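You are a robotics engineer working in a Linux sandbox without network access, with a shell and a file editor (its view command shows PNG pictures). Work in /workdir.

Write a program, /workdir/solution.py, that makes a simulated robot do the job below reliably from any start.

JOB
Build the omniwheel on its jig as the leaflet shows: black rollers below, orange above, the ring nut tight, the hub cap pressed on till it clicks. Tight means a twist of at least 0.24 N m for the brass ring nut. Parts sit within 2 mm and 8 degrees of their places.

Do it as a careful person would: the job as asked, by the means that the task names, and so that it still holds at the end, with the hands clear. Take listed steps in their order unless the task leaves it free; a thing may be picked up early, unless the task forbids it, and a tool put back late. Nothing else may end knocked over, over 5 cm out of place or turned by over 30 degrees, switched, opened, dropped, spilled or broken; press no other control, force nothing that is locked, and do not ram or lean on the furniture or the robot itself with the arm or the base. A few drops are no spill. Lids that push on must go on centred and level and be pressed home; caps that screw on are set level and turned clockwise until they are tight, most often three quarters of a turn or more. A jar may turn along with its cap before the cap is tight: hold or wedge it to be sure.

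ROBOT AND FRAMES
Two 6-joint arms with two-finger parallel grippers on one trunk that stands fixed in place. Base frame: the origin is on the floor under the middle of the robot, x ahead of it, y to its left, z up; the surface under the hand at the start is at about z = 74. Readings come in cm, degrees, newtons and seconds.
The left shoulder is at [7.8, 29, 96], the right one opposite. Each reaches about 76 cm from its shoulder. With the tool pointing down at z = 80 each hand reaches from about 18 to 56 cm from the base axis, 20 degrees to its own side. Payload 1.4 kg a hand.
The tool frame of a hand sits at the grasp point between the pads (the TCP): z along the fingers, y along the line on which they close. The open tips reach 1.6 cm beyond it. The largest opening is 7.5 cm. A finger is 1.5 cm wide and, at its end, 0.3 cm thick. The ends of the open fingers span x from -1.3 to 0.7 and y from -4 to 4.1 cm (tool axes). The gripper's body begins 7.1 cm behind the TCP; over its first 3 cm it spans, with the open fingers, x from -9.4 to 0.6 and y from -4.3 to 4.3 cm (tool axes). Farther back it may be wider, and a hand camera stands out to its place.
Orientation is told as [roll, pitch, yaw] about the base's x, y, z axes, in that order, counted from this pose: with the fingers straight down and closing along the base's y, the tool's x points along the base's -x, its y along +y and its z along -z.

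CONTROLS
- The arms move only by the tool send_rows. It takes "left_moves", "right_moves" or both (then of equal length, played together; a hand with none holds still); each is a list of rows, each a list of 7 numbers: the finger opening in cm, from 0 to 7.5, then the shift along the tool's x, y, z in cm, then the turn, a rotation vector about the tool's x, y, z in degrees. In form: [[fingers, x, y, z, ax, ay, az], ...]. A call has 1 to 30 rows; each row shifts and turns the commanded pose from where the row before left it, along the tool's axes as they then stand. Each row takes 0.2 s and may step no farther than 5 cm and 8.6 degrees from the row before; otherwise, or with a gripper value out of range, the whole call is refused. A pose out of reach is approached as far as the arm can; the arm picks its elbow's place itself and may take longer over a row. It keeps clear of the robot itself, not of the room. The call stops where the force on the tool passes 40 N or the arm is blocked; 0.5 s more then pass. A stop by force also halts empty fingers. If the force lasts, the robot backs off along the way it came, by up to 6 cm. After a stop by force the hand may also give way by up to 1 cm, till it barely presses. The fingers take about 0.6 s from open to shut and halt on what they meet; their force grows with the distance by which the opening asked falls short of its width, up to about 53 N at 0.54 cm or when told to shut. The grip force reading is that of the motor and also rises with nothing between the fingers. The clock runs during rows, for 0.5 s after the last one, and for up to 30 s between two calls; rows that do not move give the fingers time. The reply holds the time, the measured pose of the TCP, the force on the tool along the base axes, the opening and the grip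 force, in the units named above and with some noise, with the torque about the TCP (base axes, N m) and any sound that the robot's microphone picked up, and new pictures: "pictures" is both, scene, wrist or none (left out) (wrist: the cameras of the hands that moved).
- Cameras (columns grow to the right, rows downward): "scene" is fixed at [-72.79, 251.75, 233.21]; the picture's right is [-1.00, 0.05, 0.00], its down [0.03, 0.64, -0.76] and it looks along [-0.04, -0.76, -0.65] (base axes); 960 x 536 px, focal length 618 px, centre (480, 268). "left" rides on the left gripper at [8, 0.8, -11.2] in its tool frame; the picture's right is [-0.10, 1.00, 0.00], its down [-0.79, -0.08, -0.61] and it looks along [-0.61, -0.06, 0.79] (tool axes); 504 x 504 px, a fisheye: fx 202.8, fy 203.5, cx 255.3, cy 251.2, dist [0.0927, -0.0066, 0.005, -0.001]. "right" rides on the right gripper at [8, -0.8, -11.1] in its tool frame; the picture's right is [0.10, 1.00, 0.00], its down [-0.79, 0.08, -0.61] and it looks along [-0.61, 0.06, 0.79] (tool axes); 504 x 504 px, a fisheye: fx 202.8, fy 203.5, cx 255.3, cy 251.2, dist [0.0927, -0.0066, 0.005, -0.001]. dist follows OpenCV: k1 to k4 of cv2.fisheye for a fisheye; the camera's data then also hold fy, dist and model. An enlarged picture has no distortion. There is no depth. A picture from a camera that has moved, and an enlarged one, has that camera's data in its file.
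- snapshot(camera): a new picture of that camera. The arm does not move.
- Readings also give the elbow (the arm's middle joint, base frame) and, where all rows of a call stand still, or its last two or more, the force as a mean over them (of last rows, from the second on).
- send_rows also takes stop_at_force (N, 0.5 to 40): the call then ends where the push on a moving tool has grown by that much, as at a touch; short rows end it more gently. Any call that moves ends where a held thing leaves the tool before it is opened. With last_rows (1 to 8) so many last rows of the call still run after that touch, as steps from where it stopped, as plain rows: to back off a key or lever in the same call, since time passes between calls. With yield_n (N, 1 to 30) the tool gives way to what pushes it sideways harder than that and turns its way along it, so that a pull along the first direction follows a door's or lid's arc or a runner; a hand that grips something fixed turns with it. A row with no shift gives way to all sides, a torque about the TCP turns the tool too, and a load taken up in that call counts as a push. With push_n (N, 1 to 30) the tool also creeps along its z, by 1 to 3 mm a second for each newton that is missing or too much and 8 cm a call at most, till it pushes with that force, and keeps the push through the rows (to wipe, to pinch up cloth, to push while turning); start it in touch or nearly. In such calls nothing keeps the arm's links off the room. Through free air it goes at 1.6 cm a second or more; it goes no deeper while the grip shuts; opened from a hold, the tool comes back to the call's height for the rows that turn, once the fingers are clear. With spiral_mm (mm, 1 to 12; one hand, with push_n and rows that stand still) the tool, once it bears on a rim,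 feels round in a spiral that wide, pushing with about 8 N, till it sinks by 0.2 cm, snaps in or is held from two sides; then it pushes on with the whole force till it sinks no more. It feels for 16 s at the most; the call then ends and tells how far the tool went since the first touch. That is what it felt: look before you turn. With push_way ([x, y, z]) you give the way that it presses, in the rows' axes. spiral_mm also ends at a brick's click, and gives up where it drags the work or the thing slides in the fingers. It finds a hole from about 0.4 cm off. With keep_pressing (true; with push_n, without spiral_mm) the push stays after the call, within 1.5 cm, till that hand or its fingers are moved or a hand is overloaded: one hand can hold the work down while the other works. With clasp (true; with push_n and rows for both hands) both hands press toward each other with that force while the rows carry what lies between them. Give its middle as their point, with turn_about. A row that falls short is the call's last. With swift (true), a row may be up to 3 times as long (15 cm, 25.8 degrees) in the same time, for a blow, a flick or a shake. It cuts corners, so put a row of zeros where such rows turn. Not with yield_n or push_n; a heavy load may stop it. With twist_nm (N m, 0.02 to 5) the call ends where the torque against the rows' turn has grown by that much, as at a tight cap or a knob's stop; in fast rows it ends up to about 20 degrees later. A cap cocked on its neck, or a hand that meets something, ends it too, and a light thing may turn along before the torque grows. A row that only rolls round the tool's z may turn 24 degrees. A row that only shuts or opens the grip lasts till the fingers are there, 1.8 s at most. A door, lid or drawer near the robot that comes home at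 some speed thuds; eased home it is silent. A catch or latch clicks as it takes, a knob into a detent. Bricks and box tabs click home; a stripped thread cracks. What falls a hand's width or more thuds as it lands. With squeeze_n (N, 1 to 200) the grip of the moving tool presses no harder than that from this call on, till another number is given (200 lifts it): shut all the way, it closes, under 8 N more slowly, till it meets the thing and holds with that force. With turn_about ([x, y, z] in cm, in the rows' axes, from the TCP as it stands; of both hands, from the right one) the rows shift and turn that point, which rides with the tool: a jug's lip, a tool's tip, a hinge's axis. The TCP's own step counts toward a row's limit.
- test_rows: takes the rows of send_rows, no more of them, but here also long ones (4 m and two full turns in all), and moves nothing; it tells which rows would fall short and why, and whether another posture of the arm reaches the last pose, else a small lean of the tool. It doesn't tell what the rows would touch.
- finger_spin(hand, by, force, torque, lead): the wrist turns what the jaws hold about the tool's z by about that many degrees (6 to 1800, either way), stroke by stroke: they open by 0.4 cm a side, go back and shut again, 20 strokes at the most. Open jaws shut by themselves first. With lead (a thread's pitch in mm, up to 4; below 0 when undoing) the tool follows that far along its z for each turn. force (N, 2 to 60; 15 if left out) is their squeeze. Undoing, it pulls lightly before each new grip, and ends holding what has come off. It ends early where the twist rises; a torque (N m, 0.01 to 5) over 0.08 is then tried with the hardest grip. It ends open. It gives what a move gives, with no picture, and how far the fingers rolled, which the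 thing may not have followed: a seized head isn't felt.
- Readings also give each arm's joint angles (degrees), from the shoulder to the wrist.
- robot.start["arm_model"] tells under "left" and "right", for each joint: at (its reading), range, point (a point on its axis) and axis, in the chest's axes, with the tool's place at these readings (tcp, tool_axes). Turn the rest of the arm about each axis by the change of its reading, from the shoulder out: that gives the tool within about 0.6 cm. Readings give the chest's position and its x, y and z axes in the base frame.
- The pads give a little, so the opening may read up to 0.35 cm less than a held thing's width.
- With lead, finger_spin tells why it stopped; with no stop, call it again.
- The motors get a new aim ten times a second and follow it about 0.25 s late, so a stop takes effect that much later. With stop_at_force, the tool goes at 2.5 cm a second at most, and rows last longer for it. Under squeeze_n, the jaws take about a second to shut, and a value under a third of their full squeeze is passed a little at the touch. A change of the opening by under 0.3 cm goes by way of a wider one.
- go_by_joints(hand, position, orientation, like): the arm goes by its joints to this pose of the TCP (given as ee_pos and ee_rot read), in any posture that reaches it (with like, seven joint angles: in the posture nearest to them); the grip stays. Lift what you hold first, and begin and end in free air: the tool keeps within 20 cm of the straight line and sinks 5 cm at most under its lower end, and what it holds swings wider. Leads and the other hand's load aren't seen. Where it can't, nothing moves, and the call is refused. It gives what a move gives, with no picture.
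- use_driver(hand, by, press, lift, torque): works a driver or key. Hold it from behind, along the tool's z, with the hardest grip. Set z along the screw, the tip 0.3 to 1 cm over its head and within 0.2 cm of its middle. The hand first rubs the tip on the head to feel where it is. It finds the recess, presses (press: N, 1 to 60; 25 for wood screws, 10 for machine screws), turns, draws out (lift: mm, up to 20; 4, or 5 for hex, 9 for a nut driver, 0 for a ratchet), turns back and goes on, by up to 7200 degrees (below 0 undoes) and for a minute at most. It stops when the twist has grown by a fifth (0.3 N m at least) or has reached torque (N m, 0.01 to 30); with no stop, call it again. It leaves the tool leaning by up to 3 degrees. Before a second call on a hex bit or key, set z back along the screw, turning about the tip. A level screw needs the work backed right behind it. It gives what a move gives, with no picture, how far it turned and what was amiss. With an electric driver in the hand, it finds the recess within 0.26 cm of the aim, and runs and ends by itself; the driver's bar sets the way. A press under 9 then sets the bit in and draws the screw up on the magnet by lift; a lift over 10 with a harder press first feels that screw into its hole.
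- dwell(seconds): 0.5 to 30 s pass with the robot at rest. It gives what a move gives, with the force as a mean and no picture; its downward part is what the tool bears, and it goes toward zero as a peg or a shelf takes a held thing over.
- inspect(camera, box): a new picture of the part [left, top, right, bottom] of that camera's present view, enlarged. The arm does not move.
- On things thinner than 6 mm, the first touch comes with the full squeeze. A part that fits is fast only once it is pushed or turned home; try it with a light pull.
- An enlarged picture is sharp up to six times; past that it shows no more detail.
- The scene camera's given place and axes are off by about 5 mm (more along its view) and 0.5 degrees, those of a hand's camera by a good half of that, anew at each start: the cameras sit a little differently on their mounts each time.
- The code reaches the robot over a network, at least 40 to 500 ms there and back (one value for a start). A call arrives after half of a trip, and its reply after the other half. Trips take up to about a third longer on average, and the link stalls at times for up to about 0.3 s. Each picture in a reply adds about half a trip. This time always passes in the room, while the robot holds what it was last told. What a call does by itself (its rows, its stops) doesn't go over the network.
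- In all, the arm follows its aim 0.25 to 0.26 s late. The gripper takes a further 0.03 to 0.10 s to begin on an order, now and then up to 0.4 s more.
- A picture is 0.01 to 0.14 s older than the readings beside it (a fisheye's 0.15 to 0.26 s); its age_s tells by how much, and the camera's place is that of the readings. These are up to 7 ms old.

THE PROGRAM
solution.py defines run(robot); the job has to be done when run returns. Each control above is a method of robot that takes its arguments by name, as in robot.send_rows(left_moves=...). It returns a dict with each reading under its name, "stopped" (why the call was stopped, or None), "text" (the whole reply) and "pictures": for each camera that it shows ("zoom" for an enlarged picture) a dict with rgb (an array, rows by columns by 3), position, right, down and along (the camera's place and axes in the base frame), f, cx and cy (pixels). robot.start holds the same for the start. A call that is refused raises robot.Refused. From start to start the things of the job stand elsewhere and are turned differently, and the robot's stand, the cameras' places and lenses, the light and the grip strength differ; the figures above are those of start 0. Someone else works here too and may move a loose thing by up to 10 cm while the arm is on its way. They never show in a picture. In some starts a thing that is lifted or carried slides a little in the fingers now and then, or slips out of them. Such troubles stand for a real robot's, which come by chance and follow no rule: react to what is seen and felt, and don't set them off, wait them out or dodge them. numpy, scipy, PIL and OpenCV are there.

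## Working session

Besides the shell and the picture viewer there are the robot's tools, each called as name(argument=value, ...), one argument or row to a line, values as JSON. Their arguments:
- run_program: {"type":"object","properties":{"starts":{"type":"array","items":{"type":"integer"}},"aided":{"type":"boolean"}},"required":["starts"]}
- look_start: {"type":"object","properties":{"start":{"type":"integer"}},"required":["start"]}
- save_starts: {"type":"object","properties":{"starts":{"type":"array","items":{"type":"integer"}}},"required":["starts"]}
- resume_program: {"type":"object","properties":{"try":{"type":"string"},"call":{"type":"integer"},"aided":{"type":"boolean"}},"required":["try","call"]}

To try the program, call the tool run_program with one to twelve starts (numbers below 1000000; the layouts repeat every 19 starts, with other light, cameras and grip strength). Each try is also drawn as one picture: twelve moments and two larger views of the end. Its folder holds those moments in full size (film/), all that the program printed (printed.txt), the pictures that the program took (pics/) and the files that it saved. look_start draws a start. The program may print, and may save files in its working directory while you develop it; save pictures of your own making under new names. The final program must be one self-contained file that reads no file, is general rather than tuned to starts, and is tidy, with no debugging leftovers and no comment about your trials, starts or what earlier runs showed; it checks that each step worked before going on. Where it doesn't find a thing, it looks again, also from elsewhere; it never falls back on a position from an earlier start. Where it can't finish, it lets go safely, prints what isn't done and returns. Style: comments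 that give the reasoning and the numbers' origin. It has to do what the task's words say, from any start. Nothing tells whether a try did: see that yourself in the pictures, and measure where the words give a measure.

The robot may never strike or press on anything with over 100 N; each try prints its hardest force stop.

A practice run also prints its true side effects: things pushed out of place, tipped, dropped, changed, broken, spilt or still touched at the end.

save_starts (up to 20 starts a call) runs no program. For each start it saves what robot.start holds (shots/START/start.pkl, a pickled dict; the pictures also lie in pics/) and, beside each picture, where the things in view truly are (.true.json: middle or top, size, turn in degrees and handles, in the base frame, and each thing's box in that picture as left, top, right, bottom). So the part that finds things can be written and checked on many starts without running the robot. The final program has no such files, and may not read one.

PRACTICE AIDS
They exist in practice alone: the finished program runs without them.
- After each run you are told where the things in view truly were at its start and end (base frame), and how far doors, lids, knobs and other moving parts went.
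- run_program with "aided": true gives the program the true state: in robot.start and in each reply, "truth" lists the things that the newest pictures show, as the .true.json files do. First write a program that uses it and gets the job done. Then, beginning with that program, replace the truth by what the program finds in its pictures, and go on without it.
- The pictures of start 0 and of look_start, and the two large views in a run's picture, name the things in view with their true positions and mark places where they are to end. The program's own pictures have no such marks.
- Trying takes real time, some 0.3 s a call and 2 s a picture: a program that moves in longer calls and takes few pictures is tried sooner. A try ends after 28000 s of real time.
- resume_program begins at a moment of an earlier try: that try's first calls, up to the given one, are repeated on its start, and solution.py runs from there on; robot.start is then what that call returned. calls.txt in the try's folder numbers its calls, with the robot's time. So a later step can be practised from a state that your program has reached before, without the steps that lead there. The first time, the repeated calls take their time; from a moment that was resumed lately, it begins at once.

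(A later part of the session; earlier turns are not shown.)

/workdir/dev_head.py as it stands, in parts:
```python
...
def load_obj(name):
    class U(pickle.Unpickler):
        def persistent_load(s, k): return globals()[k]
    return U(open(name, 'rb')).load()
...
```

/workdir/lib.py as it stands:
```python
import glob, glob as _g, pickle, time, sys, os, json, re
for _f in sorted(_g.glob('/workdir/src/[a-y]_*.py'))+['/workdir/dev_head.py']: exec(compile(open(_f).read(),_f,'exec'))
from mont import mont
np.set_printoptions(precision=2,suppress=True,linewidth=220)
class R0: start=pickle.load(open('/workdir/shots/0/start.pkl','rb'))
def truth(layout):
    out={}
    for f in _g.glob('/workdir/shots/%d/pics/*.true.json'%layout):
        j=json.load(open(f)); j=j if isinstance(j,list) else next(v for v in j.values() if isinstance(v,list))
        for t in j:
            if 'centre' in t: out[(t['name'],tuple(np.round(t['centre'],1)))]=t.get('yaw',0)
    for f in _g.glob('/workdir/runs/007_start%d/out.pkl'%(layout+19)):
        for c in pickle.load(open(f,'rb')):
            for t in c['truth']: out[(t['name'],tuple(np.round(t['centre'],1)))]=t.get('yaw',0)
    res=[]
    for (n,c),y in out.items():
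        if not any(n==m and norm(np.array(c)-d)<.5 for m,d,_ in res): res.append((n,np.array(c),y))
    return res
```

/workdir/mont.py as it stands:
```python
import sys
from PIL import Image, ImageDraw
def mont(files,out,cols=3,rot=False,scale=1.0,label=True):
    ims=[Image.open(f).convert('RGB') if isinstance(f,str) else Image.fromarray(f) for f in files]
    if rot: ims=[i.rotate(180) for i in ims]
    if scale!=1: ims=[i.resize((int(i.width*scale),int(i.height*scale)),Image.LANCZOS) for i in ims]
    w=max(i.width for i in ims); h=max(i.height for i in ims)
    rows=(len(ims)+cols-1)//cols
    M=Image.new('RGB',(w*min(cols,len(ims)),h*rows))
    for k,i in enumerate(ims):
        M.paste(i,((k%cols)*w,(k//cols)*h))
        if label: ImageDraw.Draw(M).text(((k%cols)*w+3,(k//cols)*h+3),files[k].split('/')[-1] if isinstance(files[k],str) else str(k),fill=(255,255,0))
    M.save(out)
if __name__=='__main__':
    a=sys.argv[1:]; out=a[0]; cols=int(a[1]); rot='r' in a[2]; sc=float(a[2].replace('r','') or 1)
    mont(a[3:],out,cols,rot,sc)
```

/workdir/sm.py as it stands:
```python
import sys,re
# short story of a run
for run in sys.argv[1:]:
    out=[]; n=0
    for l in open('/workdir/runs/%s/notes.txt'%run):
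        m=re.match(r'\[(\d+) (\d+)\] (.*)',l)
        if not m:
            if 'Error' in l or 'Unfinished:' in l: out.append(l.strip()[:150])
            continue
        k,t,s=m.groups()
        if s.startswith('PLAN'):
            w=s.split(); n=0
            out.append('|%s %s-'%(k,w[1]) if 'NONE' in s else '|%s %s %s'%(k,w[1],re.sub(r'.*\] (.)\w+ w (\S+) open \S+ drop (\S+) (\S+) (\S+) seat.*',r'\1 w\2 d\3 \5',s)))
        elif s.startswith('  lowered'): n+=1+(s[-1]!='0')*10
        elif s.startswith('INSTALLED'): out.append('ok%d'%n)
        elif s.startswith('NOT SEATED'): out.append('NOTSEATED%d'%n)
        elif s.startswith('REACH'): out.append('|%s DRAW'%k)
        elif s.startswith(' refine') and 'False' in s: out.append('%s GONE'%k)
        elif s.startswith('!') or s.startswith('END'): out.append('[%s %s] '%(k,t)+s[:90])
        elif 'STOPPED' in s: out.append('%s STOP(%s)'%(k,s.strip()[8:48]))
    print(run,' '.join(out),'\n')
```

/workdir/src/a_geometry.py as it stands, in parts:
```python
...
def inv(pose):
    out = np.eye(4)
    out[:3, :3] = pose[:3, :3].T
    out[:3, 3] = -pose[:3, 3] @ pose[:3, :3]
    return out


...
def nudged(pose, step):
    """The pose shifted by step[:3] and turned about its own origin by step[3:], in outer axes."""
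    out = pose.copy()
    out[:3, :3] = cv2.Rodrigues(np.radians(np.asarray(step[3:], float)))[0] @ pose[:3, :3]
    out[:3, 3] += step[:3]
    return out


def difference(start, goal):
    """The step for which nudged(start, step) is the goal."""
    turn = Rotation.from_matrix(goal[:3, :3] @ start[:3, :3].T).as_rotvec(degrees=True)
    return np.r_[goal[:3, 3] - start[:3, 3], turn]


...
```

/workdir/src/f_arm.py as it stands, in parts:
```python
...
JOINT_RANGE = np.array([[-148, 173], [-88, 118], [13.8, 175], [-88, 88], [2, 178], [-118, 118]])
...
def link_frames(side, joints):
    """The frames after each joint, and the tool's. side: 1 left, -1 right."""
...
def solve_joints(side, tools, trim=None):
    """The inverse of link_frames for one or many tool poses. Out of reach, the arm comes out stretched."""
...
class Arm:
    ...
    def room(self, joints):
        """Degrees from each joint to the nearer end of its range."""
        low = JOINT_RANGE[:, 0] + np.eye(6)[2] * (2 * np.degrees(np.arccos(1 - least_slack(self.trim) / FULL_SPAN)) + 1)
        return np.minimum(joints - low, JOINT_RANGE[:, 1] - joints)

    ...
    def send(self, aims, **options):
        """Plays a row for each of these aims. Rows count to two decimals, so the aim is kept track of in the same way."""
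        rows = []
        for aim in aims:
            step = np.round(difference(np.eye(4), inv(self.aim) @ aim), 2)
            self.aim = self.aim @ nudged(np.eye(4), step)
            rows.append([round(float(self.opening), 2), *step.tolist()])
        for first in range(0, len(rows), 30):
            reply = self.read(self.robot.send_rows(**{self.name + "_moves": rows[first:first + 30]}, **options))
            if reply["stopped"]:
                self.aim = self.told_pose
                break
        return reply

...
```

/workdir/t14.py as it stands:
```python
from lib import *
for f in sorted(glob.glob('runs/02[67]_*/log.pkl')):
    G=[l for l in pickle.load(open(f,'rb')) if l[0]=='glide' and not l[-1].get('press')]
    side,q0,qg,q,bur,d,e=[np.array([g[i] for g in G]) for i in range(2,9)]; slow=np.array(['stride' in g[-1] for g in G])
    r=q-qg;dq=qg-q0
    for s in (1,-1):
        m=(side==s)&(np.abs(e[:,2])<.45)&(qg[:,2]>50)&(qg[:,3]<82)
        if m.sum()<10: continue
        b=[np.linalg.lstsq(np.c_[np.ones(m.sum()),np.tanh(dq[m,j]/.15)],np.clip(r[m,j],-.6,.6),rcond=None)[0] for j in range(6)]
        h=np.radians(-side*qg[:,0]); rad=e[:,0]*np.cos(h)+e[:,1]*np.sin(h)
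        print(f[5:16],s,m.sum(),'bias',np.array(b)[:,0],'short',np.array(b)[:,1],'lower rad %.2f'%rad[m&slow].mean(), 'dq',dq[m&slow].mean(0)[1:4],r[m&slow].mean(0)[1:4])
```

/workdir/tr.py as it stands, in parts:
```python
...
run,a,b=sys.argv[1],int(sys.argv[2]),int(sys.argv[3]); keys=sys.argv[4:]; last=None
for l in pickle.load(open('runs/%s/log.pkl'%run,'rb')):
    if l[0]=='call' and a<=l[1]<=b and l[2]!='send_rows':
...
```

```bash
cd /workdir; python sm.py 028_start{0,8,13,15}
```

```text
028_start0 [73 88] !survey lacks |75 black l w2.0 d0.0 p10/r0 |88 hub l w2.2 d0.0 p35/r0 ok11 |107 grey- |107 grey- |107 grey l w2.57 d0.0 p48/r0 |109 white l w5.71 d0.0 p20/r0 |123 grey- |123 grey l w2.57 d0.0 p48/r0 |138 grey r w5.71 d0.0 p35/r0 ok1 |167 black l w2.0 d0.22 p30/r42 ok1 |189 black l w2.0 d0.22 p30/r-42 ok1 |213 black l w2.0 d0.22 p7/r-42 ok1 |241 black l w2.0 d0.26 p22/r36 [260 418] !lineup none [276 441] !doubt black roller 4 0.15 0.44 [ 0.06  0.19  0.57  0.53  7.59 -5.73] [282 450] !doubt black roller 4 0.14 0.46 [ 0.05  0.21  0.54  0.21  4.65 -6.87] NOTSEATED2 |283 black r w2.0 d0.22 p25/r42 ok1 |308 black l w2.0 d0.38 p30/r-30 ok2 |335 black l w3.2 d0.88 p12/r0 ok1 |355 white l w5.71 d0.0 p20/r0 ok1 |387 orange r w2.0 d0.37 p28/r-36 ok2 |419 orange r w2.0 d0.38 p35/r30 ok1 |442 orange r w2.0 d0.34 p-0/r30 ok1 |464 orange r w2.0 d0.38 p35/r-30 ok2 |496 orange r w3.2 d1.0 p36/r0 ok1 |530 orange- |530 orange r w2.0 d0.0 p48/r0 |547 orange l w3.2 d0.88 p12/r0 ok3 |591 blue l w3.5 d0.0 p42/r0 ok11 |618 ring r w3.36 d0.85 p42/r0 [637 1097] !stroke left 6.0 224.0 715 STOP(stopped in row 24 (left hand): the torqu) ok1 |744 hub r w2.4 d0.4 p35/r0 [872 1562] !NOT INSERTED |881 hub r w2.4 d0.4 p35/r0 [1002 1761] !NOT INSERTED |1011 hub r w2.4 d0.4 p35/r0 [1027 1801]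 !nopick |1029 hub r w2.4 d0.4 p42/r0 [1045 1824] !nopick |1047 hub r w2.4 d0.4 p48/r0 [1063 1848] !nopick |1065 hub r w2.4 d0.4 p28/r0 [1186 2047] !NOT INSERTED |1195 hub r w2.4 d0.4 p35/r0 [1318 2262] !NOT INSERTED |1327 hub r w2.4 d0.4 p35/r0 ok3 [1409 2406] END real 3232 wait 2915 

028_start8 [78 92] !survey lacks |80 black l w2.0 d0.0 p20/r0 |92 hub l w2.2 d0.0 p28/r0 100 STOP(stopped in row 10 (left hand): the held ) [100 128] !SLIPPED [48.03  5.58 84.33] 0.0 103 GONE |110 hub l w2.2 d0.0 p20/r0 ok1 |147 grey l w5.71 d0.0 p42/r0 ok22 |207 black l w2.0 d0.22 p34/r42 [298 397] !NOT INSERTED |307 black l w2.0 d0.22 p34/r42 317 STOP(stopped in row 5 (left hand): the force ) ok1 |336 black l w2.0 d0.22 p-0/r36 [368 503] !lineup none [386 527] !NOT INSERTED |395 black l w2.0 d0.22 p34/r-42 ok3 |430 black l w2.0 d0.22 p-0/r-36 ok1 |450 black l w2.0 d0.26 p28/r36 452 GONE [452 635] !nopick 454 GONE |461 black l w2.0 d0.26 p28/r36 ok4 |505 black l w2.0 d0.38 p30/r-30 [573 810] !NOT INSERTED |582 black l w2.0 d0.26 p33/r-36 ok1 |606 black r w2.0 d0.62 p27/r18 [645 922] !doubt black roller 5 0.12 0.62 [ -0.13   0.13   0.64   0.01 -22.42   2.96] [651 931] !doubt black roller 5 0.15 0.61 [ -0.09   0.12   0.61   0.   -22.97   3.64] NOTSEATED1 |653 black r w2.0 d0.62 p27/r18 [689 984] !lineup none [723 1027] !lineup none [772 1090] !lineup none [772 1090] !NOT INSERTED |781 black r w2.0 d0.26 p33/r36 [896 1266] !NOT INSERTED |905 black r w2.0 d0.26 p37/r36 [1018 1436] !NOT INSERTED |1027 black r w2.0 d0.26 p37/r36 [1142 1610] !NOT INSERTED |1151 black r w2.0 d0.26 p37/r36 [1167 1649] !nopick |1169 black r w2.0 d0.38 p35/r30 [1284 1805] !NOT INSERTED |1293 black r w2.0 d0.26 p37/r36 [1408 1976] !NOT INSERTED |1417 black r w2.0 d0.26 p37/r36 [1532 2148] !NOT INSERTED |1541 black r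 w2.0 d0.26 p37/r36 [1650 2312] !NOT INSERTED |1659 black r w2.0 d0.26 p37/r36 [1675 2350] !nopick |1677 black r w2.0 d0.38 p35/r30 [1792 2505] !NOT INSERTED |1801 black r w2.0 d0.26 p37/r36 [1916 2678] !NOT INSERTED |1925 black r w2.0 d0.26 p37/r36 [1941 2717] !nopick |1943 black r w2.0 d0.38 p35/r30 1952 STOP(stopped in row 5 (right hand): the force) ok1 |1980 white l w5.71 d0.0 p42/r0 1992 STOP(stopped in row 10 (left hand): the held ) [1992 2798] !SLIPPED [58.94  7.39 85.96] 2.97 |2000 white l w5.71 d0.0 p42/r0 [2016 2827] !nopick |2018 white l w5.71 d0.0 p35/r0 [2034 2850] !nopick |2036 white l w5.71 d0.0 p42/r0 2054 STOP(stopped in row 9 (left hand): the held t) [2054 2877] !SLIPPED [56.69  7.55 84.63] 2.92 |2062 white l w5.71 d0.0 p35/r0 ok1 |2106 orange l w2.0 d0.3 p8/r36 ok1 |2146 orange r w2.0 d0.34 p-0/r30 ok3 |2215 orange l w2.0 d0.38 p30/r-30 ok3 |2286 orange r w2.0 d0.38 p35/r30 [2404 3375] !NOT INSERTED |2413 orange r w2.0 d0.38 p40/r30 [2528 3548] !NOT INSERTED |2537 orange r w2.0 d0.38 p40/r30 [2657 3728] !NOT INSERTED |2666 orange r w2.0 d0.38 p40/r30 [2784 3905] !NOT INSERTED |2793 orange r w2.0 d0.38 p40/r30 [2809 3945] !nopick |2811 orange r w2.0 d0.38 p35/r30 [2924 4099] !NOT INSERTED |2933 orange r w2.0 d0.38 p40/r30 ok1 |2968 orange l w2.0 d0.38 p17/r-30 ok1 |2997 orange r w3.2 d1.0 p36/r0 [3013 4244] !nopick |3015 orange r w3.2 d1.0 p36/r0 [3031 4267] !nopick |3033 orange r w3.2 d1.0 p36/r0 [3049 4290] !nopick |3051 orange r w2.0 d0.96 p35/r0 [3067 4314] !nopick |3069 orange r w2.0 d0.82 p42/r6 [3085 4340] !nopick |3087 orange r w2.0 d0.73 p47/r12 [3103 4366] !nopick |3105 orange r w2.0 d0.96 p35/r0 [3121 4392] !nopick |3123 orange r w3.2 d1.0 p36/r0 [3139 4417] !nopick |3141 orange r w2.0 d0.82 p42/r6 [3157 4441] !nopick |3159 orange- |3159 orange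 r w2.0 d0.0 p-0/r0 [3175 4468] !nopick |3177 orange- |3177 orange r w2.0 d0.0 p10/r0 [3193 4494] !nopick |3195 orange- |3195 orange r w2.0 d0.0 p20/r0 [3211 4520] !nopick |3213 orange- |3213 orange r w2.0 d0.0 p28/r0 [3229 4546] !nopick |3231 orange- |3231 orange r w2.0 d0.0 p-15/r-6 [3247 4573] !nopick |3249 orange- |3249 orange r w2.0 d0.0 p-0/r0 [3265 4599] !nopick |3267 orange- |3267 orange r w2.0 d0.0 p10/r0 [3283 4626] !nopick |3285 orange- |3285 orange r w2.0 d0.0 p20/r0 [3301 4652] !nopick |3303 orange- |3303 orange r w2.0 d0.0 p-29/r12 [3319 4678] !nopick |3321 orange- |3321 orange r w2.0 d0.0 p28/r0 [3337 4704] !nopick |3339 orange- |3339 orange r w2.0 d0.0 p-15/r-6 [3355 4731] !nopick |3357 orange- |3357 orange r w2.0 d0.0 p-0/r0 [3373 4758] !nopick |3375 orange- |3375 orange r w2.0 d0.0 p10/r0 [3391 4785] !nopick |3393 orange- |3393 orange r w2.0 d0.0 p20/r0 [3409 4811] !nopick |3411 orange- |3411 orange r w2.0 d0.0 p-29/r12 [3427 4837] !nopick |3429 orange- |3429 orange r w2.0 d0.0 p28/r0 [3445 4863] !nopick |3447 orange- |3447 orange r w2.0 d0.0 p-15/r-6 [3463 4890] !nopick |3465 orange- |3465 orange r w2.0 d0.0 p-0/r0 [3481 4916] !nopick |3483 orange- |3483 orange r w2.0 d0.0 p10/r0 [3499 4943] !nopick |3501 orange- |3501 orange r w2.0 d0.0 p35/r6 [3517 4969] !nopick |3519 orange- |3519 orange r w3.2 d0.0 p6/r0 [3535 4994] !nopick |3537 orange- |3537 orange r w2.0 d0.0 p48/r0 [3553 5018] !nopick |3555 orange- |3555 orange r w2.0 d0.0 p20/r0 [3571 5044] !nopick |3573 orange- |3573 orange r w2.0 d0.0 p42/r6 [3589 5070] !nopick |3591 orange- |3591 orange r w2.0 d0.0 p-29/r12 [3607 5096] !nopick |3609 orange- |3609 orange r w2.0 d0.0 p28/r0 [3625 5122] !nopick |3627 orange- |3627 orange r w2.0 d0.0 p-15/r-6 [3643 5148] !nopick |3645 orange- |3645 orange r w2.0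 d0.0 p-0/r0 [3661 5174] !nopick |3663 orange- |3663 orange r w2.0 d0.0 p10/r0 [3679 5200] !nopick |3681 orange- |3681 orange r w3.2 d0.0 p6/r0 [3697 5224] !nopick [3699 5231] END real 5673 wait 5198 

028_start13 [73 93] !survey lacks |75 hub l w2.2 d0.0 p-0/r0 ok1 |98 grey l w5.71 d0.0 p20/r0 ok1 |124 black l w2.0 d0.22 p25/r42 ok2 |157 black l w2.0 d0.22 p-0/r-36 ok1 |181 black l w2.0 d0.22 p-0/r-36 ok1 |200 black l w2.0 d0.38 p24/r30 ok1 |218 black l w2.0 d0.38 p24/r-30 ok1 |243 black- |243 black- |243 black- |243 DRAW |252 black- |252 black- |252 black- |252 DRAW |260 black- |260 black- |260 black- |260 DRAW |269 black- |269 black- |269 black- |269 DRAW |277 black- |277 black- |277 black- |277 DRAW |286 black l w3.2 d0.88 p12/r0 ok1 |309 white l w5.71 d0.0 p20/r0 ok1 |343 orange l w3.2 d0.78 p-0/r0 ok1 |367 orange l w2.0 d0.3 p8/r-36 ok1 |394 orange r w2.0 d0.34 p-0/r30 ok1 |416 orange l w2.0 d0.37 p44/r-30 ok1 |442 orange l w3.2 d0.88 p12/r0 ok1 |466 orange- |466 orange- |466 orange- |466 DRAW |474 orange- |474 orange l w2.0 d0.0 p48/r0 [489 862] !nopick |491 orange- |491 orange l w2.0 d0.0 p42/r-6 [501 880] !nopick |503 orange- |503 orange l w2.0 d0.0 p48/r0 [514 901] !nopick |516 orange- |516 orange l w2.0 d0.0 p42/r-6 [526 920] !nopick |528 orange- |528 orange l w2.0 d0.0 p48/r0 [542 944] !nopick |544 orange- |544 orange- |544 orange- |544 DRAW |552 orange- |552 orange- |552 orange- |552 DRAW |560 orange- |560 orange- |560 orange r w2.0 d0.0 p35/r0 |561 blue r w3.5 d0.0 p35/r0 |575 orange r w2.0 d0.38 p35/r30 [585 1036] !nopick |587 orange r w2.0 d0.38 p30/r30 [598 1056] !nopick |600 orange r w2.0 d0.38 p30/r30 [616 1083] !nopick |618 orange r w2.0 d0.38 p40/r30 [632 1107] !nopick |634 orange r w2.0 d0.38 p30/r30 [645 1128] !nopick |647 orange- |647 orange r w2.0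 d0.0 p41/r12 |666 orange r w2.0 d0.38 p40/r30 ok3 |701 blue r w3.5 d0.0 p35/r0 ok1 |729 ring l w3.36 d0.85 p28/r0 [745 1325] !stroke left 0.0 232.0 826 STOP(stopped in row 3 (left hand): the torque) ok1 |855 hub r w2.4 d0.4 p35/r0 ok1 [883 1668] END real 2217 wait 2011 

028_start15 [79 98] !survey lacks ring nut |81 hub l w2.2 d0.0 p10/r0 ok1 |106 grey l w5.71 d0.0 p35/r0 ok1 |132 black l w2.0 d0.22 p-0/r36 ok1 |154 black l w2.0 d0.22 p-0/r36 ok2 |185 black l w2.0 d0.22 p-0/r-36 ok1 |208 black r w2.0 d0.25 p8/r36 ok1 |242 black l w2.0 d0.26 p33/r-36 ok4 |287 black- |287 black- |287 black- |287 DRAW 296 GONE |305 black r w2.0 d0.74 p27/r12 307 GONE [307 474] !nopick |309 black r w2.0 d0.5 p32/r24 311 GONE [311 479] !nopick 313 GONE |320 black r w2.0 d0.74 p27/r12 322 GONE [322 492] !nopick 324 GONE 331 GONE |339 black r w2.0 d0.74 p27/r12 341 GONE [341 513] !nopick 343 GONE |350 black r w2.0 d0.74 p27/r12 352 GONE [352 525] !nopick |354 black r w2.0 d0.74 p27/r12 356 GONE [356 531] !nopick |358 black r w2.0 d0.74 p27/r12 360 GONE [360 537] !nopick |362 black- |362 black r w2.0 d0.0 p28/r0 364 GONE [364 542] !nopick |366 black- |366 black r w2.0 d0.0 p20/r0 368 GONE [368 548] !nopick |370 black- |370 black r w2.0 d0.0 p28/r0 372 GONE [372 554] !nopick |374 black- |374 black r w2.0 d0.0 p20/r0 376 GONE [376 561] !nopick |378 black- |378 black r w2.0 d0.0 p28/r0 380 GONE [380 567] !nopick |382 black- |382 black r w2.0 d0.0 p20/r0 384 GONE [384 574] !nopick |386 black- |386 black r w2.0 d0.0 p20/r0 388 GONE [388 580] !nopick 390 GONE 398 GONE |406 black r w2.0 d0.5 p32/r24 408 GONE [408 602] !nopick |410 black r w2.0 d0.74 p27/r12 412 GONE [412 608] !nopick 414 GONE |422 black r w2.0 d0.74 p27/r12 424 GONE [424 622] !nopick 426 GONE 434 GONE |442 black r w2.0 d0.5 p32/r24 444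 GONE [444 643] !nopick |446 black r w2.0 d0.5 p32/r24 448 GONE [448 648] !nopick 450 GONE 458 GONE 466 GONE |473 black r w2.0 d0.74 p27/r12 475 GONE [475 676] !nopick 477 GONE |485 black r w2.0 d0.5 p32/r24 487 GONE [487 689] !nopick |489 black r w2.0 d0.74 p27/r12 491 GONE [491 694] !nopick 493 GONE |500 black r w2.0 d0.74 p27/r12 502 GONE [502 707] !nopick 504 GONE 511 GONE |519 black r w2.0 d0.5 p32/r24 521 GONE [521 727] !nopick 523 GONE |531 black r w2.0 d0.74 p27/r12 533 GONE [533 741] !nopick 535 GONE [543 755] END real 1284 wait 1158 
```

```bash
cd /workdir && grep -E '^\[(300[0-9]|301[0-3]) ' runs/028_start8/notes.txt | cut -c1-110; grep -E '^\[(102[0-7]) ' runs/028_start0/notes.txt | cut -c1-110; sed -i 's/02\[67\]/028/' t14.py; python t14.py 2>/dev/null| cut -c1-130; python - <<'EOF'
from lib import *
G=[l for l in pickle.load(open('runs/028_start8/log.pkl','rb')) if l[0]=='glide' and 3006<l[1]<3013]
for g in G: print(g[4]-g[3],g[5]-g[4])
EOF
```

```text
[3000 4227]     glide [-0.4  -0.58 -1.2 ] err [0.16 0.49 0.01] rot 0.59 F [-9.7  2.5  0.9] Tz -0.04
[3001 4228]     glide [-0.16 -0.49 -0.01] err [0.28 0.56 0.1 ] rot 0.85 F [-9.   0.9  0.7] Tz -0.02
[3002 4230]     glide [-0.28 -0.56 -0.1 ] err [ 0.17  0.49 -0.04] rot 0.6 F [-8.9  0.7  1. ] Tz 0.0
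[3003 4231]     glide [-0.17 -0.49  0.04] err [ 0.14  0.52 -0.32] rot 0.67 F [-5.5  1.2 -0.1] Tz 0.03
[3004 4232]     glide [-0.14 -0.52  0.32] err [ 0.17  0.52 -0.09] rot 0.68 F [-9.7  1.4  0.8] Tz -0.01
[3005 4233]     glide [-0.17 -0.52  0.09] err [ 0.23  0.5  -0.04] rot 0.8 F [-0.5 -0.2 -0.3] Tz -0.02
[3006 4235]     glide [-0.23 -0.5   0.04] err [ 0.24  0.52 -0.01] rot 0.57 F [-7.8  1.1  0.9] Tz 0.02
[3007 4237]     glide [-0.24 -0.52 -1.69] err [ 0.18  0.49 -0.09] rot 0.72 F [-4.1  1.1 -0.2] Tz 0.0
[3008 4238]     glide [-0.18 -0.49  0.09] err [ 0.3   0.51 -0.  ] rot 0.69 F [ 5.2 -0.3 -1.2] Tz -0.07
[3009 4239]     glide [-0.3  -0.51  0.  ] err [ 0.31  0.51 -0.02] rot 0.68 F [ 8.2 -1.  -0.7] Tz 0.03
[3010 4240]     glide [-0.31 -0.51  0.02] err [ 0.22  0.51 -0.03] rot 0.65 F [-0.6 -0.4  0.4] Tz 0.0
[3011 4241]     glide [-0.22 -0.51  0.03] err [ 0.26  0.45 -0.08] rot 0.66 F [-2.  -0.2 -0.4] Tz -0.01
[3012 4243]     glide [-0.26 -0.45  0.08] err [0.34 0.42 0.11] rot 0.65 F [ 4.5 -1.1  0.4] Tz 0.02
[3013 4244]     glide [-0.34 -0.42 -0.11] err [0.27 0.38 0.11] rot 0.55 F [ 6.9 -0.8 -1.1] Tz -0.05
[3013 4244] !nopick
[1020 1791]     glide [ 0.24 -0.05 -0.02] err [-0.22  0.06  0.02] rot 0.11 F [ 1.   1.3 -1. ] Tz -0.01
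[1021 1793]     glide [ 0.22 -0.06 -1.72] err [-0.27  0.03 -0.04] rot 0.18 F [-0.3  0.2 -0.8] Tz -0.02
[1022 1794]     glide [ 0.27 -0.03  0.04] err [-0.27  0.07  0.01] rot 0.19 F [ 0.1 -1.8 -1.1] Tz 0.04
[1023 1796]     glide [ 0.27 -0.07 -0.01] err [-0.32  0.05 -0.01] rot 0.3 F [0.4 0.  0.1] Tz 0.01
[1024 1797]     glide [ 0.32 -0.05  0.01] err [-0.32  0.07 -0.07] rot 0.32 F [-0.1 -0.8 -0.3] Tz 0.0
[1025 1798]     glide [ 0.32 -0.07  0.07] err [-0.31  0.06 -0.05] rot 0.23 F [ 0.2  0.2 -0.3] Tz 0.03
[1026 1799]     glide [ 0.31 -0.06  0.05] err [-0.31  0.08 -0.05] rot 0.28 F [ 1.  -0.2 -0.3] Tz 0.02
[1027 1801]     glide [ 0.31 -0.08  0.05] err [-0.31  0.08 -0.04] rot 0.32 F [ 0.1  0.6 -0.7] Tz -0.02
[1027 1801] !nopick
028_start0/ 1 130 bias [-0.    0.    0.14 -0.11 -0.01 -0.02] short [ 0.   -0.05 -0.04 -0.06 -0.04 -0.06] lower rad 0.01 dq [ 1.32 
028_start0/ -1 499 bias [ 0.1  -0.04  0.26 -0.16  0.03  0.11] short [-0.2  -0.24 -0.14 -0.08  0.   -0.06] lower rad 0.01 dq [ 0.8 
028_start13 1 158 bias [ 0.01  0.02  0.08 -0.05  0.03 -0.01] short [ 0.03  0.   -0.02 -0.02 -0.03 -0.04] lower rad -0.02 dq [ 1.23
028_start13 -1 53 bias [ 0.06 -0.03  0.16 -0.13  0.06 -0.01] short [-0.04 -0.12 -0.05 -0.05 -0.03 -0.04] lower rad 0.03 dq [ 1.06 
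028_start15 1 76 bias [-0.01 -0.01  0.06  0.05  0.01  0.  ] short [ 0.   -0.05 -0.06 -0.04 -0.05 -0.01] lower rad -0.04 dq [ 1.35 
028_start15 -1 18 bias [ 0.09  0.04  0.09 -0.05 -0.    0.05] short [ 0.03 -0.08 -0.12 -0.14 -0.14 -0.05] lower rad -0.00 dq [ 1.37
028_start8/ 1 377 bias [-0.06  0.16 -0.07  0.04 -0.01 -0.04] short [-0.09 -0.1  -0.17 -0.12 -0.09 -0.1 ] lower rad 0.00 dq [ 1.64 
028_start8/ -1 1890 bias [ 0.09  0.3  -0.23  0.1  -0.05  0.05] short [-0.19 -0.12 -0.25 -0.1  -0.1  -0.2 ] lower rad 0.14 dq [ 1.4
[-0.58  0.51  2.92 -3.49  0.13 -0.04] [ 0.4   0.79 -1.37  0.74 -0.12 -0.14]
[-0.4  -0.79  1.37 -0.74  0.12  0.14] [ 0.47  0.68 -1.35  0.53 -0.23 -0.07]
[-0.47 -0.68  1.35 -0.53  0.23  0.07] [ 0.56  0.43 -0.81  0.04 -0.21  0.02]
[-0.56 -0.43  0.81 -0.04  0.21 -0.02] [ 0.39  0.57 -1.07  0.45 -0.2  -0.05]
[-0.39 -0.57  1.07 -0.45  0.2   0.05] [ 0.45  0.49 -0.78  0.05 -0.03 -0.08]
[-0.45 -0.49  0.78 -0.05  0.03  0.08] [ 0.41  0.46 -1.17  0.37  0.08 -0.03]
```

```bash
cd /workdir && cat > t18.py <<'EOF'
from lib import *
run,name,step=sys.argv[1],sys.argv[2],int(sys.argv[3]); side=1 if name=='left' else -1
L=[l for l in pickle.load(open('runs/%s/log.pkl'%run,'rb'))]
G=[l for l in L if l[0]=='glide' and l[2]==side and not l[-1]]
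for i in range(0,len(G),step):
    g=G[i:i+step]; print(g[0][1],np.median([x[8] for x in g],0),end=' | ' if i//step%2==0 else '\n')
print()
seen=set()
for l in L:
    if l[0]=='call' and l[2]=='send_rows' and name+'_moves' in l[3]:
        extra=[x for x in l[4]['text'].split('\n') if not re.match(r'(left|right)_|clock|chest',x)]
        if extra and re.sub(r'\d','',str(extra)) not in seen: seen.add(re.sub(r'\d','',str(extra))); print(l[1],str(extra)[:260])
EOF
python t18.py 028_start0 right 30; python t18.py 028_start8 right 120
```

```text
141 [ 0.   -0.   -0.07 -0.    0.   -0.1 ] | 409 [ 0.01 -0.03 -0.07 -0.09  0.05 -0.05]
486 [-0.05  0.05 -0.04  0.    0.03  0.04] | 544 [-0.28  0.09 -0.07 -0.05  0.04  0.27]
769 [-0.27  0.12  0.03 -0.02  0.07  0.14] | 806 [-0.32  0.16 -0.02  0.08  0.04  0.22]
849 [-5.37 -5.4  -2.03  0.07  0.    0.09] | 894 [-0.25  0.09  0.04  0.03  0.1   0.19]
931 [-0.34  0.13 -0.05 -0.01  0.1   0.21] | 969 [-0.33  0.12 -0.08  0.02  0.08  0.15]
1015 [-0.3   0.06 -0.03 -0.05  0.12  0.18] | 1053 [-0.31  0.1  -0.03  0.02  0.09  0.14]
1090 [-0.27  0.12 -0.07  0.08  0.06  0.18] | 1127 [-0.28  0.11 -0.05  0.06  0.08  0.13]
1163 [-0.25  0.1  -0.04  0.02  0.04  0.11] | 1211 [-0.29  0.12  0.06  0.05  0.04  0.18]
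1247 [-0.28  0.11  0.06  0.11 -0.01  0.2 ] | 1283 [-0.29  0.04 -0.09  0.    0.07  0.15]
1336 [-0.26  0.1  -0.04  0.05  0.03  0.11] | 1373 [-0.27  0.06 -0.08  0.09  0.09  0.1 ]

1 ["right joints allow a turn about the tool's z of: [130.0, -130.0]"]
1401 ["right joints allow a turn about the tool's z of: [120.0, -120.0]", 'heard: snap']
609 [ 0.14  0.17 -0.12  0.07  0.04 -0.05] | 767 [ 0.15  0.17 -0.12  0.04  0.1  -0.08]
927 [ 0.14  0.13 -0.17  0.05  0.13 -0.12] | 1075 [ 0.15  0.15 -0.12  0.07  0.09 -0.11]
1225 [ 0.15  0.16 -0.11  0.07  0.1  -0.07] | 1373 [ 0.15  0.17 -0.13  0.08  0.06 -0.08]
1521 [ 0.15  0.15 -0.17  0.06  0.16 -0.1 ] | 1682 [ 0.13  0.16 -0.11  0.06  0.08 -0.07]
1831 [ 0.12  0.14 -0.16  0.02  0.12 -0.03] | 2158 [-0.14  0.23 -0.06  0.05  0.08  0.41]
2382 [-0.17  0.25 -0.06  0.03  0.09  0.48] | 2546 [-0.13  0.22 -0.06  0.04  0.12  0.39]
2702 [-0.12  0.2  -0.04  0.04  0.06  0.37] | 2859 [-0.09  0.31 -0.05  0.05  0.08  0.53]
3055 [ 0.23  0.35  0.01  0.09 -0.08  0.45] | 3207 [ 0.2   0.28 -0.01  0.08 -0.02  0.37]
3363 [ 0.22  0.33 -0.    0.09 -0.06  0.43] | 3515 [ 0.2   0.26  0.    0.08 -0.03  0.37]
3671 [ 0.22  0.54 -0.04  0.09 -0.01  0.63] | 
1 ["right joints allow a turn about the tool's z of: [130.0, -120.0]"]
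605 ["right joints allow a turn about the tool's z of: [110.0, -120.0]", 'stops so far: 1, the hardest at 40 N']
1952 ["right joints allow a turn about the tool's z of: [110.0, -130.0]", 'stops so far: 2, the hardest at 40 N', 'stopped in row 5 (right hand): the force on the tool passed its limit at 40 N (the readings are from after the stop); the commanded pose is now the me
```

```bash
cd /workdir && cat > t19.py <<'EOF'
from lib import *
def aims(run,name):
    side=1 if name=='left' else -1
    L=[l for l in pickle.load(open('runs/%s/log.pkl'%run,'rb')) if l[0]=='call' and l[2]=='send_rows']
    def told(r):
        T=link_frames(side,np.delete(r[name+'_joint angles'],2))[-1]; T[:3,3]=r[name+'_ee_pos']; return T
    aim=load_obj('runs/%s/state000.pkl'%run).arms[side<0].aim
    for l in L:
        if name+'_moves' in l[3]:
            way=[]
            for row in l[3][name+'_moves']: aim=aim@nudged(np.eye(4),np.array(row[1:])); way.append(aim)
            yield l,way,told(l[4])
            if l[4]['stopped']: aim=told(l[4])
if __name__=='__main__':
    for l,way,T in aims(sys.argv[1],sys.argv[2]):
        if int(sys.argv[3])<=l[1]<=int(sys.argv[4]) and (len(way)>7 or l[4]['stopped']):
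            Q=solve_joints(-1 if sys.argv[2]=='right' else 1,np.array(way)); room=np.minimum(Q-JOINT_RANGE[:,0],JOINT_RANGE[:,1]-Q).min(0)
            print(l[1],len(way),way[-1][:3,3].round(),difference(way[-1],T),'room',room.argmin(),room.min().round(1),(l[4]['stopped'] or '')[:200])
EOF
python t19.py 028_start0 right 465 550;echo; python t19.py 028_start8 right 30 640; echo;python t19.py 028_start8 right 1943 1965; python t19.py 028_start8 left 307 320; grep -E '^\[(84[0-9]) ' runs/028_start0/notes.txt | grep -v glide| cut -c1-130
```

```text
[846 1521]   work True sup [0.48 0.45 0.51 0.51 0.51] off [-0.01 -0.12  0.11 -0.1  -0.2   0.97]
[846 1521]   held True sup 0.69 off [-0.18  0.01  0.21  0.66 -5.39 -0.09] gap 2.31
[846 1521]   LINE at [0.25 0.3  1.54] [  8.58 -25.19  -1.75] drop 0.4Traceback (most recent call last):
  File "/workdir/t19.py", line 15, in <module>
    for l,way,T in aims(sys.argv[1],sys.argv[2]):
                   ~~~~^^^^^^^^^^^^^^^^^^^^^^^^^
  File "/workdir/t19.py", line 7, in aims
    aim=load_obj('runs/%s/state000.pkl'%run).arms[side<0].aim
        ~~~~~~~~^^^^^^^^^^^^^^^^^^^^^^^^^^^^
  File "/workdir/dev_head.py", line 38, in load_obj
    return U(open(name, 'rb')).load()
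             ~~~~^^^^^^^^^^^^
FileNotFoundError: [Errno 2] No such file or directory: 'runs/028_start0/state000.pkl'
Traceback (most recent call last):
  File "/workdir/t19.py", line 15, in <module>
    for l,way,T in aims(sys.argv[1],sys.argv[2]):
                   ~~~~^^^^^^^^^^^^^^^^^^^^^^^^^
  File "/workdir/t19.py", line 7, in aims
    aim=load_obj('runs/%s/state000.pkl'%run).arms[side<0].aim
        ~~~~~~~~^^^^^^^^^^^^^^^^^^^^^^^^^^^^
  File "/workdir/dev_head.py", line 38, in load_obj
    return U(open(name, 'rb')).load()
             ~~~~^^^^^^^^^^^^
FileNotFoundError: [Errno 2] No such file or directory: 'runs/028_start8/state000.pkl'
Traceback (most recent call last):
  File "/workdir/t19.py", line 15, in <module>
    for l,way,T in aims(sys.argv[1],sys.argv[2]):
                   ~~~~^^^^^^^^^^^^^^^^^^^^^^^^^
  File "/workdir/t19.py", line 7, in aims
    aim=load_obj('runs/%s/state000.pkl'%run).arms[side<0].aim
        ~~~~~~~~^^^^^^^^^^^^^^^^^^^^^^^^^^^^
  File "/workdir/dev_head.py", line 38, in load_obj
    return U(open(name, 'rb')).load()
             ~~~~^^^^^^^^^^^^
FileNotFoundError: [Errno 2] No such file or directory: 'runs/028_start8/state000.pkl'
Traceback (most recent call last):
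  File "/workdir/t19.py", line 15, in <module>
    for l,way,T in aims(sys.argv[1],sys.argv[2]):
                   ~~~~^^^^^^^^^^^^^^^^^^^^^^^^^
  File "/workdir/t19.py", line 7, in aims
    aim=load_obj('runs/%s/state000.pkl'%run).arms[side<0].aim
        ~~~~~~~~^^^^^^^^^^^^^^^^^^^^^^^^^^^^
  File "/workdir/dev_head.py", line 38, in load_obj
    return U(open(name, 'rb')).load()
             ~~~~^^^^^^^^^^^^
FileNotFoundError: [Errno 2] No such file or directory: 'runs/028_start8/state000.pkl'
```

```bash
cd /workdir && sed -i "s|aim=load_obj.*|aim=told(L[0][4]) if name+'_moves' not in L[0][3] else told(pickle.load(open('shots/%s/start.pkl'%run.split('t')[-1],'rb')))|" t19.py; python t19.py 028_start0 right 465 550;echo; python t19.py 028_start8 right 60 615; echo;python t19.py 028_start8 right 1943 1965; python t19.py 028_start8 left 307 320; grep -E '^\[(84[0-9]) ' runs/028_start0/notes.txt | cut -c1-130
```

```text
465 9 [ 56. -18.  80.] [ 0.12  0.03  0.48  0.36 -0.44  0.04] room 2 45.1 
471 24 [44. 15. 85.] [ 0.09 -0.01  0.18  0.35 -0.15 -0.11] room 2 36.3 
478 9 [44. 15. 83.] [ 0.1   0.05  0.48  0.24 -0.38 -0.28] room 2 45.6 
488 9 [44. 16. 83.] [ 0.01 -0.04 -0.21 -0.22 -0.11 -0.07] room 2 42.5 
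495 10 [ 61. -26.  85.] [ 0.22  0.14  0.09 -0.07 -0.38  0.54] room 2 38.7 
509 27 [49. 15. 85.] [ 0.15 -0.18 -0.43 -0.18  0.51 -0.37] room 2 30.4 
531 10 [69. -1. 81.] [-0.03  0.12  0.48 -0.05 -0.2   0.16] room 2 26.2 
543 30 [35.  2. 79.] [ 0.14  0.11  0.21  0.48  0.17 -0.28] room 2 26.5 
546 9 [36.  5. 85.] [-0.09  0.1   0.19  0.32 -0.49 -0.32] room 2 38.3 
548 16 [ 20. -42.  98.] [ 0.34 -0.2   0.   -0.07 -0.07  0.36] room 3 21.5 

605 16 [55. -3. 84.] [ 0.13  0.56  0.06  0.25 -0.24  0.16] room 3 21.5 
607 10 [53. -3. 79.] [ 0.26  0.25  0.27  0.41 -0.31  0.18] room 2 25.8 

1952 6 [35.  2. 77.] [-0.05  0.04  0.05 -0.56  0.58 -0.  ] room 2 47.3 stopped in row 5 (right hand): the force on the tool passed its limit at 40 N (the readings are from after the stop); the commanded pose is now the measured one
1955 20 [52.  3. 82.] [-0.01  0.13  0.24 -0.31 -0.24  0.08] room 2 28.4 
308 9 [32.  0. 79.] [ 0.13  0.04  0.03  0.02 -0.28 -0.18] room 2 34.1 
317 6 [32.  0. 76.] [-0.07  0.2  -0.18  0.67  0.46  0.12] room 2 33.0 stopped in row 5 (left hand): the force on the tool passed its limit at 40 N (the readings are from after the stop); the commanded pose is now the measured one
320 12 [44.  3. 81.] [-0.05 -0.12  0.08 -0.07  0.14 -0.14] room 2 33.4 
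[840 1514]     glide [ 0.46 -0.22 -0.05] err [-0.36  0.3  -0.12] rot 0.36 F [ 0.4  0.7 -0.9] Tz -0.01
[841 1515]     glide [ 0.36 -0.3   0.12] err [-0.42  0.19 -0.17] rot 0.25 F [-0.5  0.   0. ] Tz -0.02
[842 1516]     glide [ 0.42 -0.19  0.17] err [-0.23  0.2   0.12] rot 0.26 F [4.8 6.6 0.4] Tz -0.06
[843 1518]     glide [ 0.23 -0.2  -0.12] err [-0.36  0.07 -0.1 ] rot 0.2 F [-1.  -1.7 -1. ] Tz 0.02
[844 1519]     glide [ 0.36 -0.07  0.1 ] err [-0.31  0.11  0.04] rot 0.23 F [6.8 6.4 0.1] Tz -0.02
[845 1521]     glide [ 0.31 -0.11 -0.04] err [-0.26  0.19  0.37] rot 0.37 F [5.6 5.3 0.1] Tz -0.05
[846 1521]   work True sup [0.48 0.45 0.51 0.51 0.51] off [-0.01 -0.12  0.11 -0.1  -0.2   0.97]
[846 1521]   held True sup 0.69 off [-0.18  0.01  0.21  0.66 -5.39 -0.09] gap 2.31
[846 1521]   LINE at [0.25 0.3  1.54] [  8.58 -25.19  -1.75] drop 0.4
[847 1527]     glide [ 0.57  0.29 -0.26] err [-5.43 -5.44 -2.05] rot 0.3 F [-6.  -5.7 -0.2] Tz 0.01
[848 1529]     glide [5.43 5.44 2.05] err [-5.44 -5.46 -2.02] rot 0.1 F [-1.4 -1.1 -0.7] Tz 0.03
[849 1530]     glide [5.44 5.46 2.02] err [-5.33 -5.39 -1.73] rot 0.48 F [-4.  -3.3 -1.3] Tz -0.02
```

```bash
cd /workdir; grep -E '^\[(31[3-9]|195[0-3]) ' runs/028_start8/notes.txt | cut -c1-120; echo; grep -E '^\[(47[4-9]|48[0-9]|49[0-9]|50[01]|58[0-5]|59[5-8]|61[2-6]) ' runs/028_start13/notes.txt | cut -c1-135; python - <<'EOF'
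from t19 import *
# does the parked arm's lag at the other arm's stop equal the later offset?
for run,n,probe in (('028_start0',715,1024),('028_start8',317,612)):
    A=list(aims(run,'right')); aim=[w[-1] for l,w,T in A if l[1]<n][-1]
    r=[l[4] for l in pickle.load(open('runs/%s/log.pkl'%run,'rb')) if l[0]=='call' and l[1]==n][0]
    T=link_frames(-1,np.delete(r['right_joint angles'],2))[-1]; T[:3,3]=r['right_ee_pos']; E=T@inv(aim)
    later=[(w[-1],T) for l,w,T in A if probe-4<=l[1]<=probe+4]
    print(run,'predicted',difference(later[0][0],E@later[0][0]),'seen',np.median([difference(a,t) for a,t in later],0))
EOF
```

```text
[313 420]     glide [-0.08  0.06  0.2 ] err [ 0.08 -0.02 -0.18] rot 0.11 F [-0.2 -1.3  0.8] Tz 0.06
[314 421]     glide [-0.08  0.02  0.18] err [ 0.12 -0.02 -0.16] rot 0.19 F [-0.9  0.5  1. ] Tz -0.03
[315 422]     glide [-0.12  0.02  0.16] err [ 0.08 -0.03 -0.17] rot 0.14 F [0.2 1.7 0. ] Tz 0.02
[316 423]     glide [-0.08  0.03  0.17] err [ 0.11 -0.05 -0.18] rot 0.33 F [-0.9  1.4  1.1] Tz -0.01
[317 425]    STOPPED stopped in row 5 (left hand): the force on the tool passed its limit at 40 N (the readings are from
[317 425]     glide [-0.11  0.05 -1.52] err [-0.07  0.22 -0.17] rot 0.82 F [-0.2  0.7  1.1] Tz 0.03
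[318 426]     glide [ 0.07 -0.22  0.17] err [ 0.02  0.07 -0.06] rot 0.23 F [ 0.4 -0.5  0.7] Tz -0.01
[319 428]    fingers 0 -> 1.85 19.4
[1950 2729]     glide [-0.12 -0.13  0.11] err [ 0.09  0.15 -0.1 ] rot 0.12 F [-2.6 -2.9  1.6] Tz -0.02
[1951 2730]     glide [-0.09 -0.15  0.1 ] err [ 0.08  0.08 -0.11] rot 0.23 F [ 0.7 -1.   1. ] Tz 0.01
[1952 2732]    STOPPED stopped in row 5 (right hand): the force on the tool passed its limit at 40 N (the readings are f
[1952 2732]     glide [-0.08 -0.08 -1.59] err [-0.04  0.02  0.06] rot 0.8 F [-0.9 -1.2  0.2] Tz 0.03
[1953 2733]     glide [ 0.04 -0.02 -0.06] err [-0.06 -0.02  0.02] rot 0.04 F [-1.  -0.1  0.8] Tz 0.03

[474 839]  refine orange roller left True sup 0.74 moved [  0.01  -0.54  -0.01  -0.21  -0.04 -17.66] at [68.76 -0.63 75.27]
[474 839] PLAN orange roller [68.76 -0.63 75.27] NONE 0.2s
[474 839] PLAN orange roller [68.76 -0.63 75.27] left w 2.0 open 3.0 drop 0.0 p40/r30 p48/r0 seat 0 [-12.26 -10.25   1.  ] 0.3s
[476 842]  refine orange roller left True sup 0.64 moved [-0.18  0.09  0.03 -0.37 -0.09 -0.69] at [68.58 -0.53 75.3 ]
[477 844]     glide [-0.12  0.25 -1.24] err [-0.14 -0.34  0.21] rot 0.33 F [ 9.1 -3.3 -3. ] Tz -0.06
[478 846]     glide [ 0.14  0.34 -0.21] err [-0.07 -0.13  0.08] rot 0.17 F [-2.   0.  -1.2] Tz 0.03
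[479 847]     glide [ 0.07  0.13 -0.08] err [-0.07 -0.15  0.07] rot 0.27 F [ 0.4  0.6 -0.3] Tz -0.02
[480 848]     glide [ 0.07  0.15 -0.07] err [-0.09 -0.12 -0.1 ] rot 0.31 F [-9.8  4.2  2.5] Tz -0.03
[481 850]     glide [0.09 0.12 0.1 ] err [-0.2   0.03 -0.47] rot 0.37 F [-8.   2.8 -0.1] Tz 0.06
[482 851]     glide [ 0.2  -0.03  0.47] err [-0.01 -0.08  0.02] rot 0.15 F [-9.3  2.9  2. ] Tz 0.02
[483 853]     glide [ 0.01  0.08 -1.72] err [ 0.13 -0.17  0.52] rot 0.75 F [-0.6  0.1  0.2] Tz -0.03
[484 854]     glide [-0.13  0.17 -0.52] err [ 0.21 -0.17  0.59] rot 0.69 F [ 0.5 -0.3  0.1] Tz 0.01
[485 856]     glide [-0.21  0.17 -0.59] err [ 0.13 -0.12  0.46] rot 0.51 F [-10.1   4.    2.5] Tz 0.1
[486 858]     glide [-0.13  0.12 -0.46] err [ 0.24 -0.09  0.44] rot 0.44 F [-8.5  4.5  2.9] Tz 0.05
[487 859]     glide [-0.24  0.09 -0.44] err [ 0.28 -0.11  0.56] rot 0.93 F [ 5.4 -2.4 -2. ] Tz 0.01
[488 860]     glide [-0.28  0.11 -0.56] err [ 0.26 -0.1   0.45] rot 0.53 F [-9.2  3.7  3.5] Tz 0.03
[489 862]     glide [-0.26  0.1  -0.45] err [ 0.21 -0.08  0.44] rot 0.73 F [-9.3  3.6  2.3] Tz -0.04
[489 862] !nopick
[491 864]  refine orange roller left True sup 0.72 moved [ 0.21 -0.05  0.01 -0.01 -0.01  0.49] at [68.79 -0.58 75.31]
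[491 864] PLAN orange roller [68.79 -0.58 75.31] NONE 0.2s
[491 864] PLAN orange roller [68.79 -0.58 75.31] left w 2.0 open 3.0 drop 0.0 p36/r30 p42/r-6 seat 0 [-12.26 -10.25   1.  ] 0.2s
[493 868]  refine orange roller left True sup 0.68 moved [-0.15  0.05  0.02  0.07 -0.04 -0.03] at [68.65 -0.52 75.33]
[494 870]     glide [-0.02  0.32 -1.43] err [-0.   -0.06  0.06] rot 0.17 F [ 6.7 -2.5 -1.1] Tz 0.06
[495 872]     glide [ 0.    0.06 -1.76] err [ 0.18 -0.16  0.57] rot 0.77 F [ 7.8 -2.9 -0.7] Tz -0.03
[496 873]     glide [-0.18  0.16 -0.57] err [ 0.09 -0.14  0.44] rot 0.86 F [-8.6  4.   2.7] Tz 0.01
[497 875]     glide [-0.09  0.14 -0.44] err [ 0.07 -0.14  0.45] rot 0.67 F [-4.   1.9  2.3] Tz 0.0
[498 876]     glide [-0.07  0.14 -0.45] err [ 0.12 -0.13  0.54] rot 0.67 F [ 5.5 -3.5  0.2] Tz 0.02
[499 877]     glide [-0.12  0.13 -0.54] err [ 0.1  -0.09  0.53] rot 0.5 F [ 2.9 -1.2  1. ] Tz 0.03
[500 879]     glide [-0.1   0.09 -0.53] err [ 0.17 -0.09  0.58] rot 0.43 F [ 8.  -3.1 -1.9] Tz -0.07
[501 880]     glide [-0.17  0.09 -0.58] err [ 0.12 -0.1   0.56] rot 0.49 F [ 4.3 -1.6 -1.3] Tz -0.06
[501 880] !nopick
[580 1028]     glide [-0.07 -0.1  -0.2 ] err [0.14 0.05 0.31] rot 0.5 F [8.  2.3 1.8] Tz -0.08
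[581 1030]     glide [-0.14 -0.05 -0.31] err [0.08 0.03 0.24] rot 0.42 F [-4.3 -1.3  2.4] Tz -0.05
[582 1031]     glide [-0.08 -0.03 -0.24] err [0.17 0.04 0.66] rot 0.47 F [-3.8 -2.5 -0.3] Tz 0.0
[583 1033]     glide [-0.17 -0.04 -0.66] err [0.12 0.03 0.2 ] rot 0.54 F [-7.4 -3.4  1.1] Tz 0.0
[584 1034]     glide [-0.12 -0.03 -0.2 ] err [0.25 0.01 0.26] rot 0.45 F [ 3.3  0.7 -0.1] Tz 0.0
[585 1036]     glide [-0.25 -0.01 -0.26] err [0.23 0.02 0.48] rot 0.7 F [ 9.1  2.4 -1.8] Tz -0.03
[585 1036] !nopick
[595 1051]     glide [-0.21 -0.07 -0.43] err [0.15 0.02 0.4 ] rot 0.19 F [ 6.2  3.1 -2.3] Tz 0.05
[596 1053]     glide [-0.15 -0.02 -0.4 ] err [0.21 0.09 0.42] rot 0.66 F [ 8.8  5.3 -0.7] Tz -0.06
[597 1054]     glide [-0.21 -0.09 -0.42] err [0.09 0.07 0.44] rot 0.72 F [ 9.8  3.2 -0.9] Tz 0.05
[598 1056]     glide [-0.09 -0.07 -0.44] err [0.1  0.03 0.39] rot 0.33 F [ 8.   4.  -1.3] Tz -0.1
[598 1056] !nopick
[612 1078]     glide [-0.15 -0.09 -0.41] err [0.17 0.14 0.42] rot 0.74 F [ 8.8  3.6 -0.5] Tz -0.04
[613 1079]     glide [-0.17 -0.14 -0.42] err [0.14 0.12 0.41] rot 0.81 F [ 8.2  3.7 -0.5] Tz 0.05
[614 1080]     glide [-0.14 -0.12 -0.41] err [0.05 0.05 0.39] rot 0.32 F [0.4 0.4 0.1] Tz 0.0
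[615 1082]     glide [-0.05 -0.05 -0.39] err [-0.    0.14  0.31] rot 0.42 F [-6.8 -4.4  1.9] Tz -0.05
[616 1083]     glide [ 0.   -0.14 -0.31] err [0.19 0.02 0.43] rot 0.74 F [7.1 3.3 0. ] Tz 0.02
[616 1083] !nopick
028_start0 predicted [-0.39  0.21  0.02  0.15  0.01  0.31] seen [-0.37  0.14 -0.04 -0.    0.21  0.34]
028_start8 predicted [ 0.17  0.22 -0.14  0.05  0.09 -0.05] seen [ 0.11  0.19 -0.1   0.14  0.1  -0.05]
```

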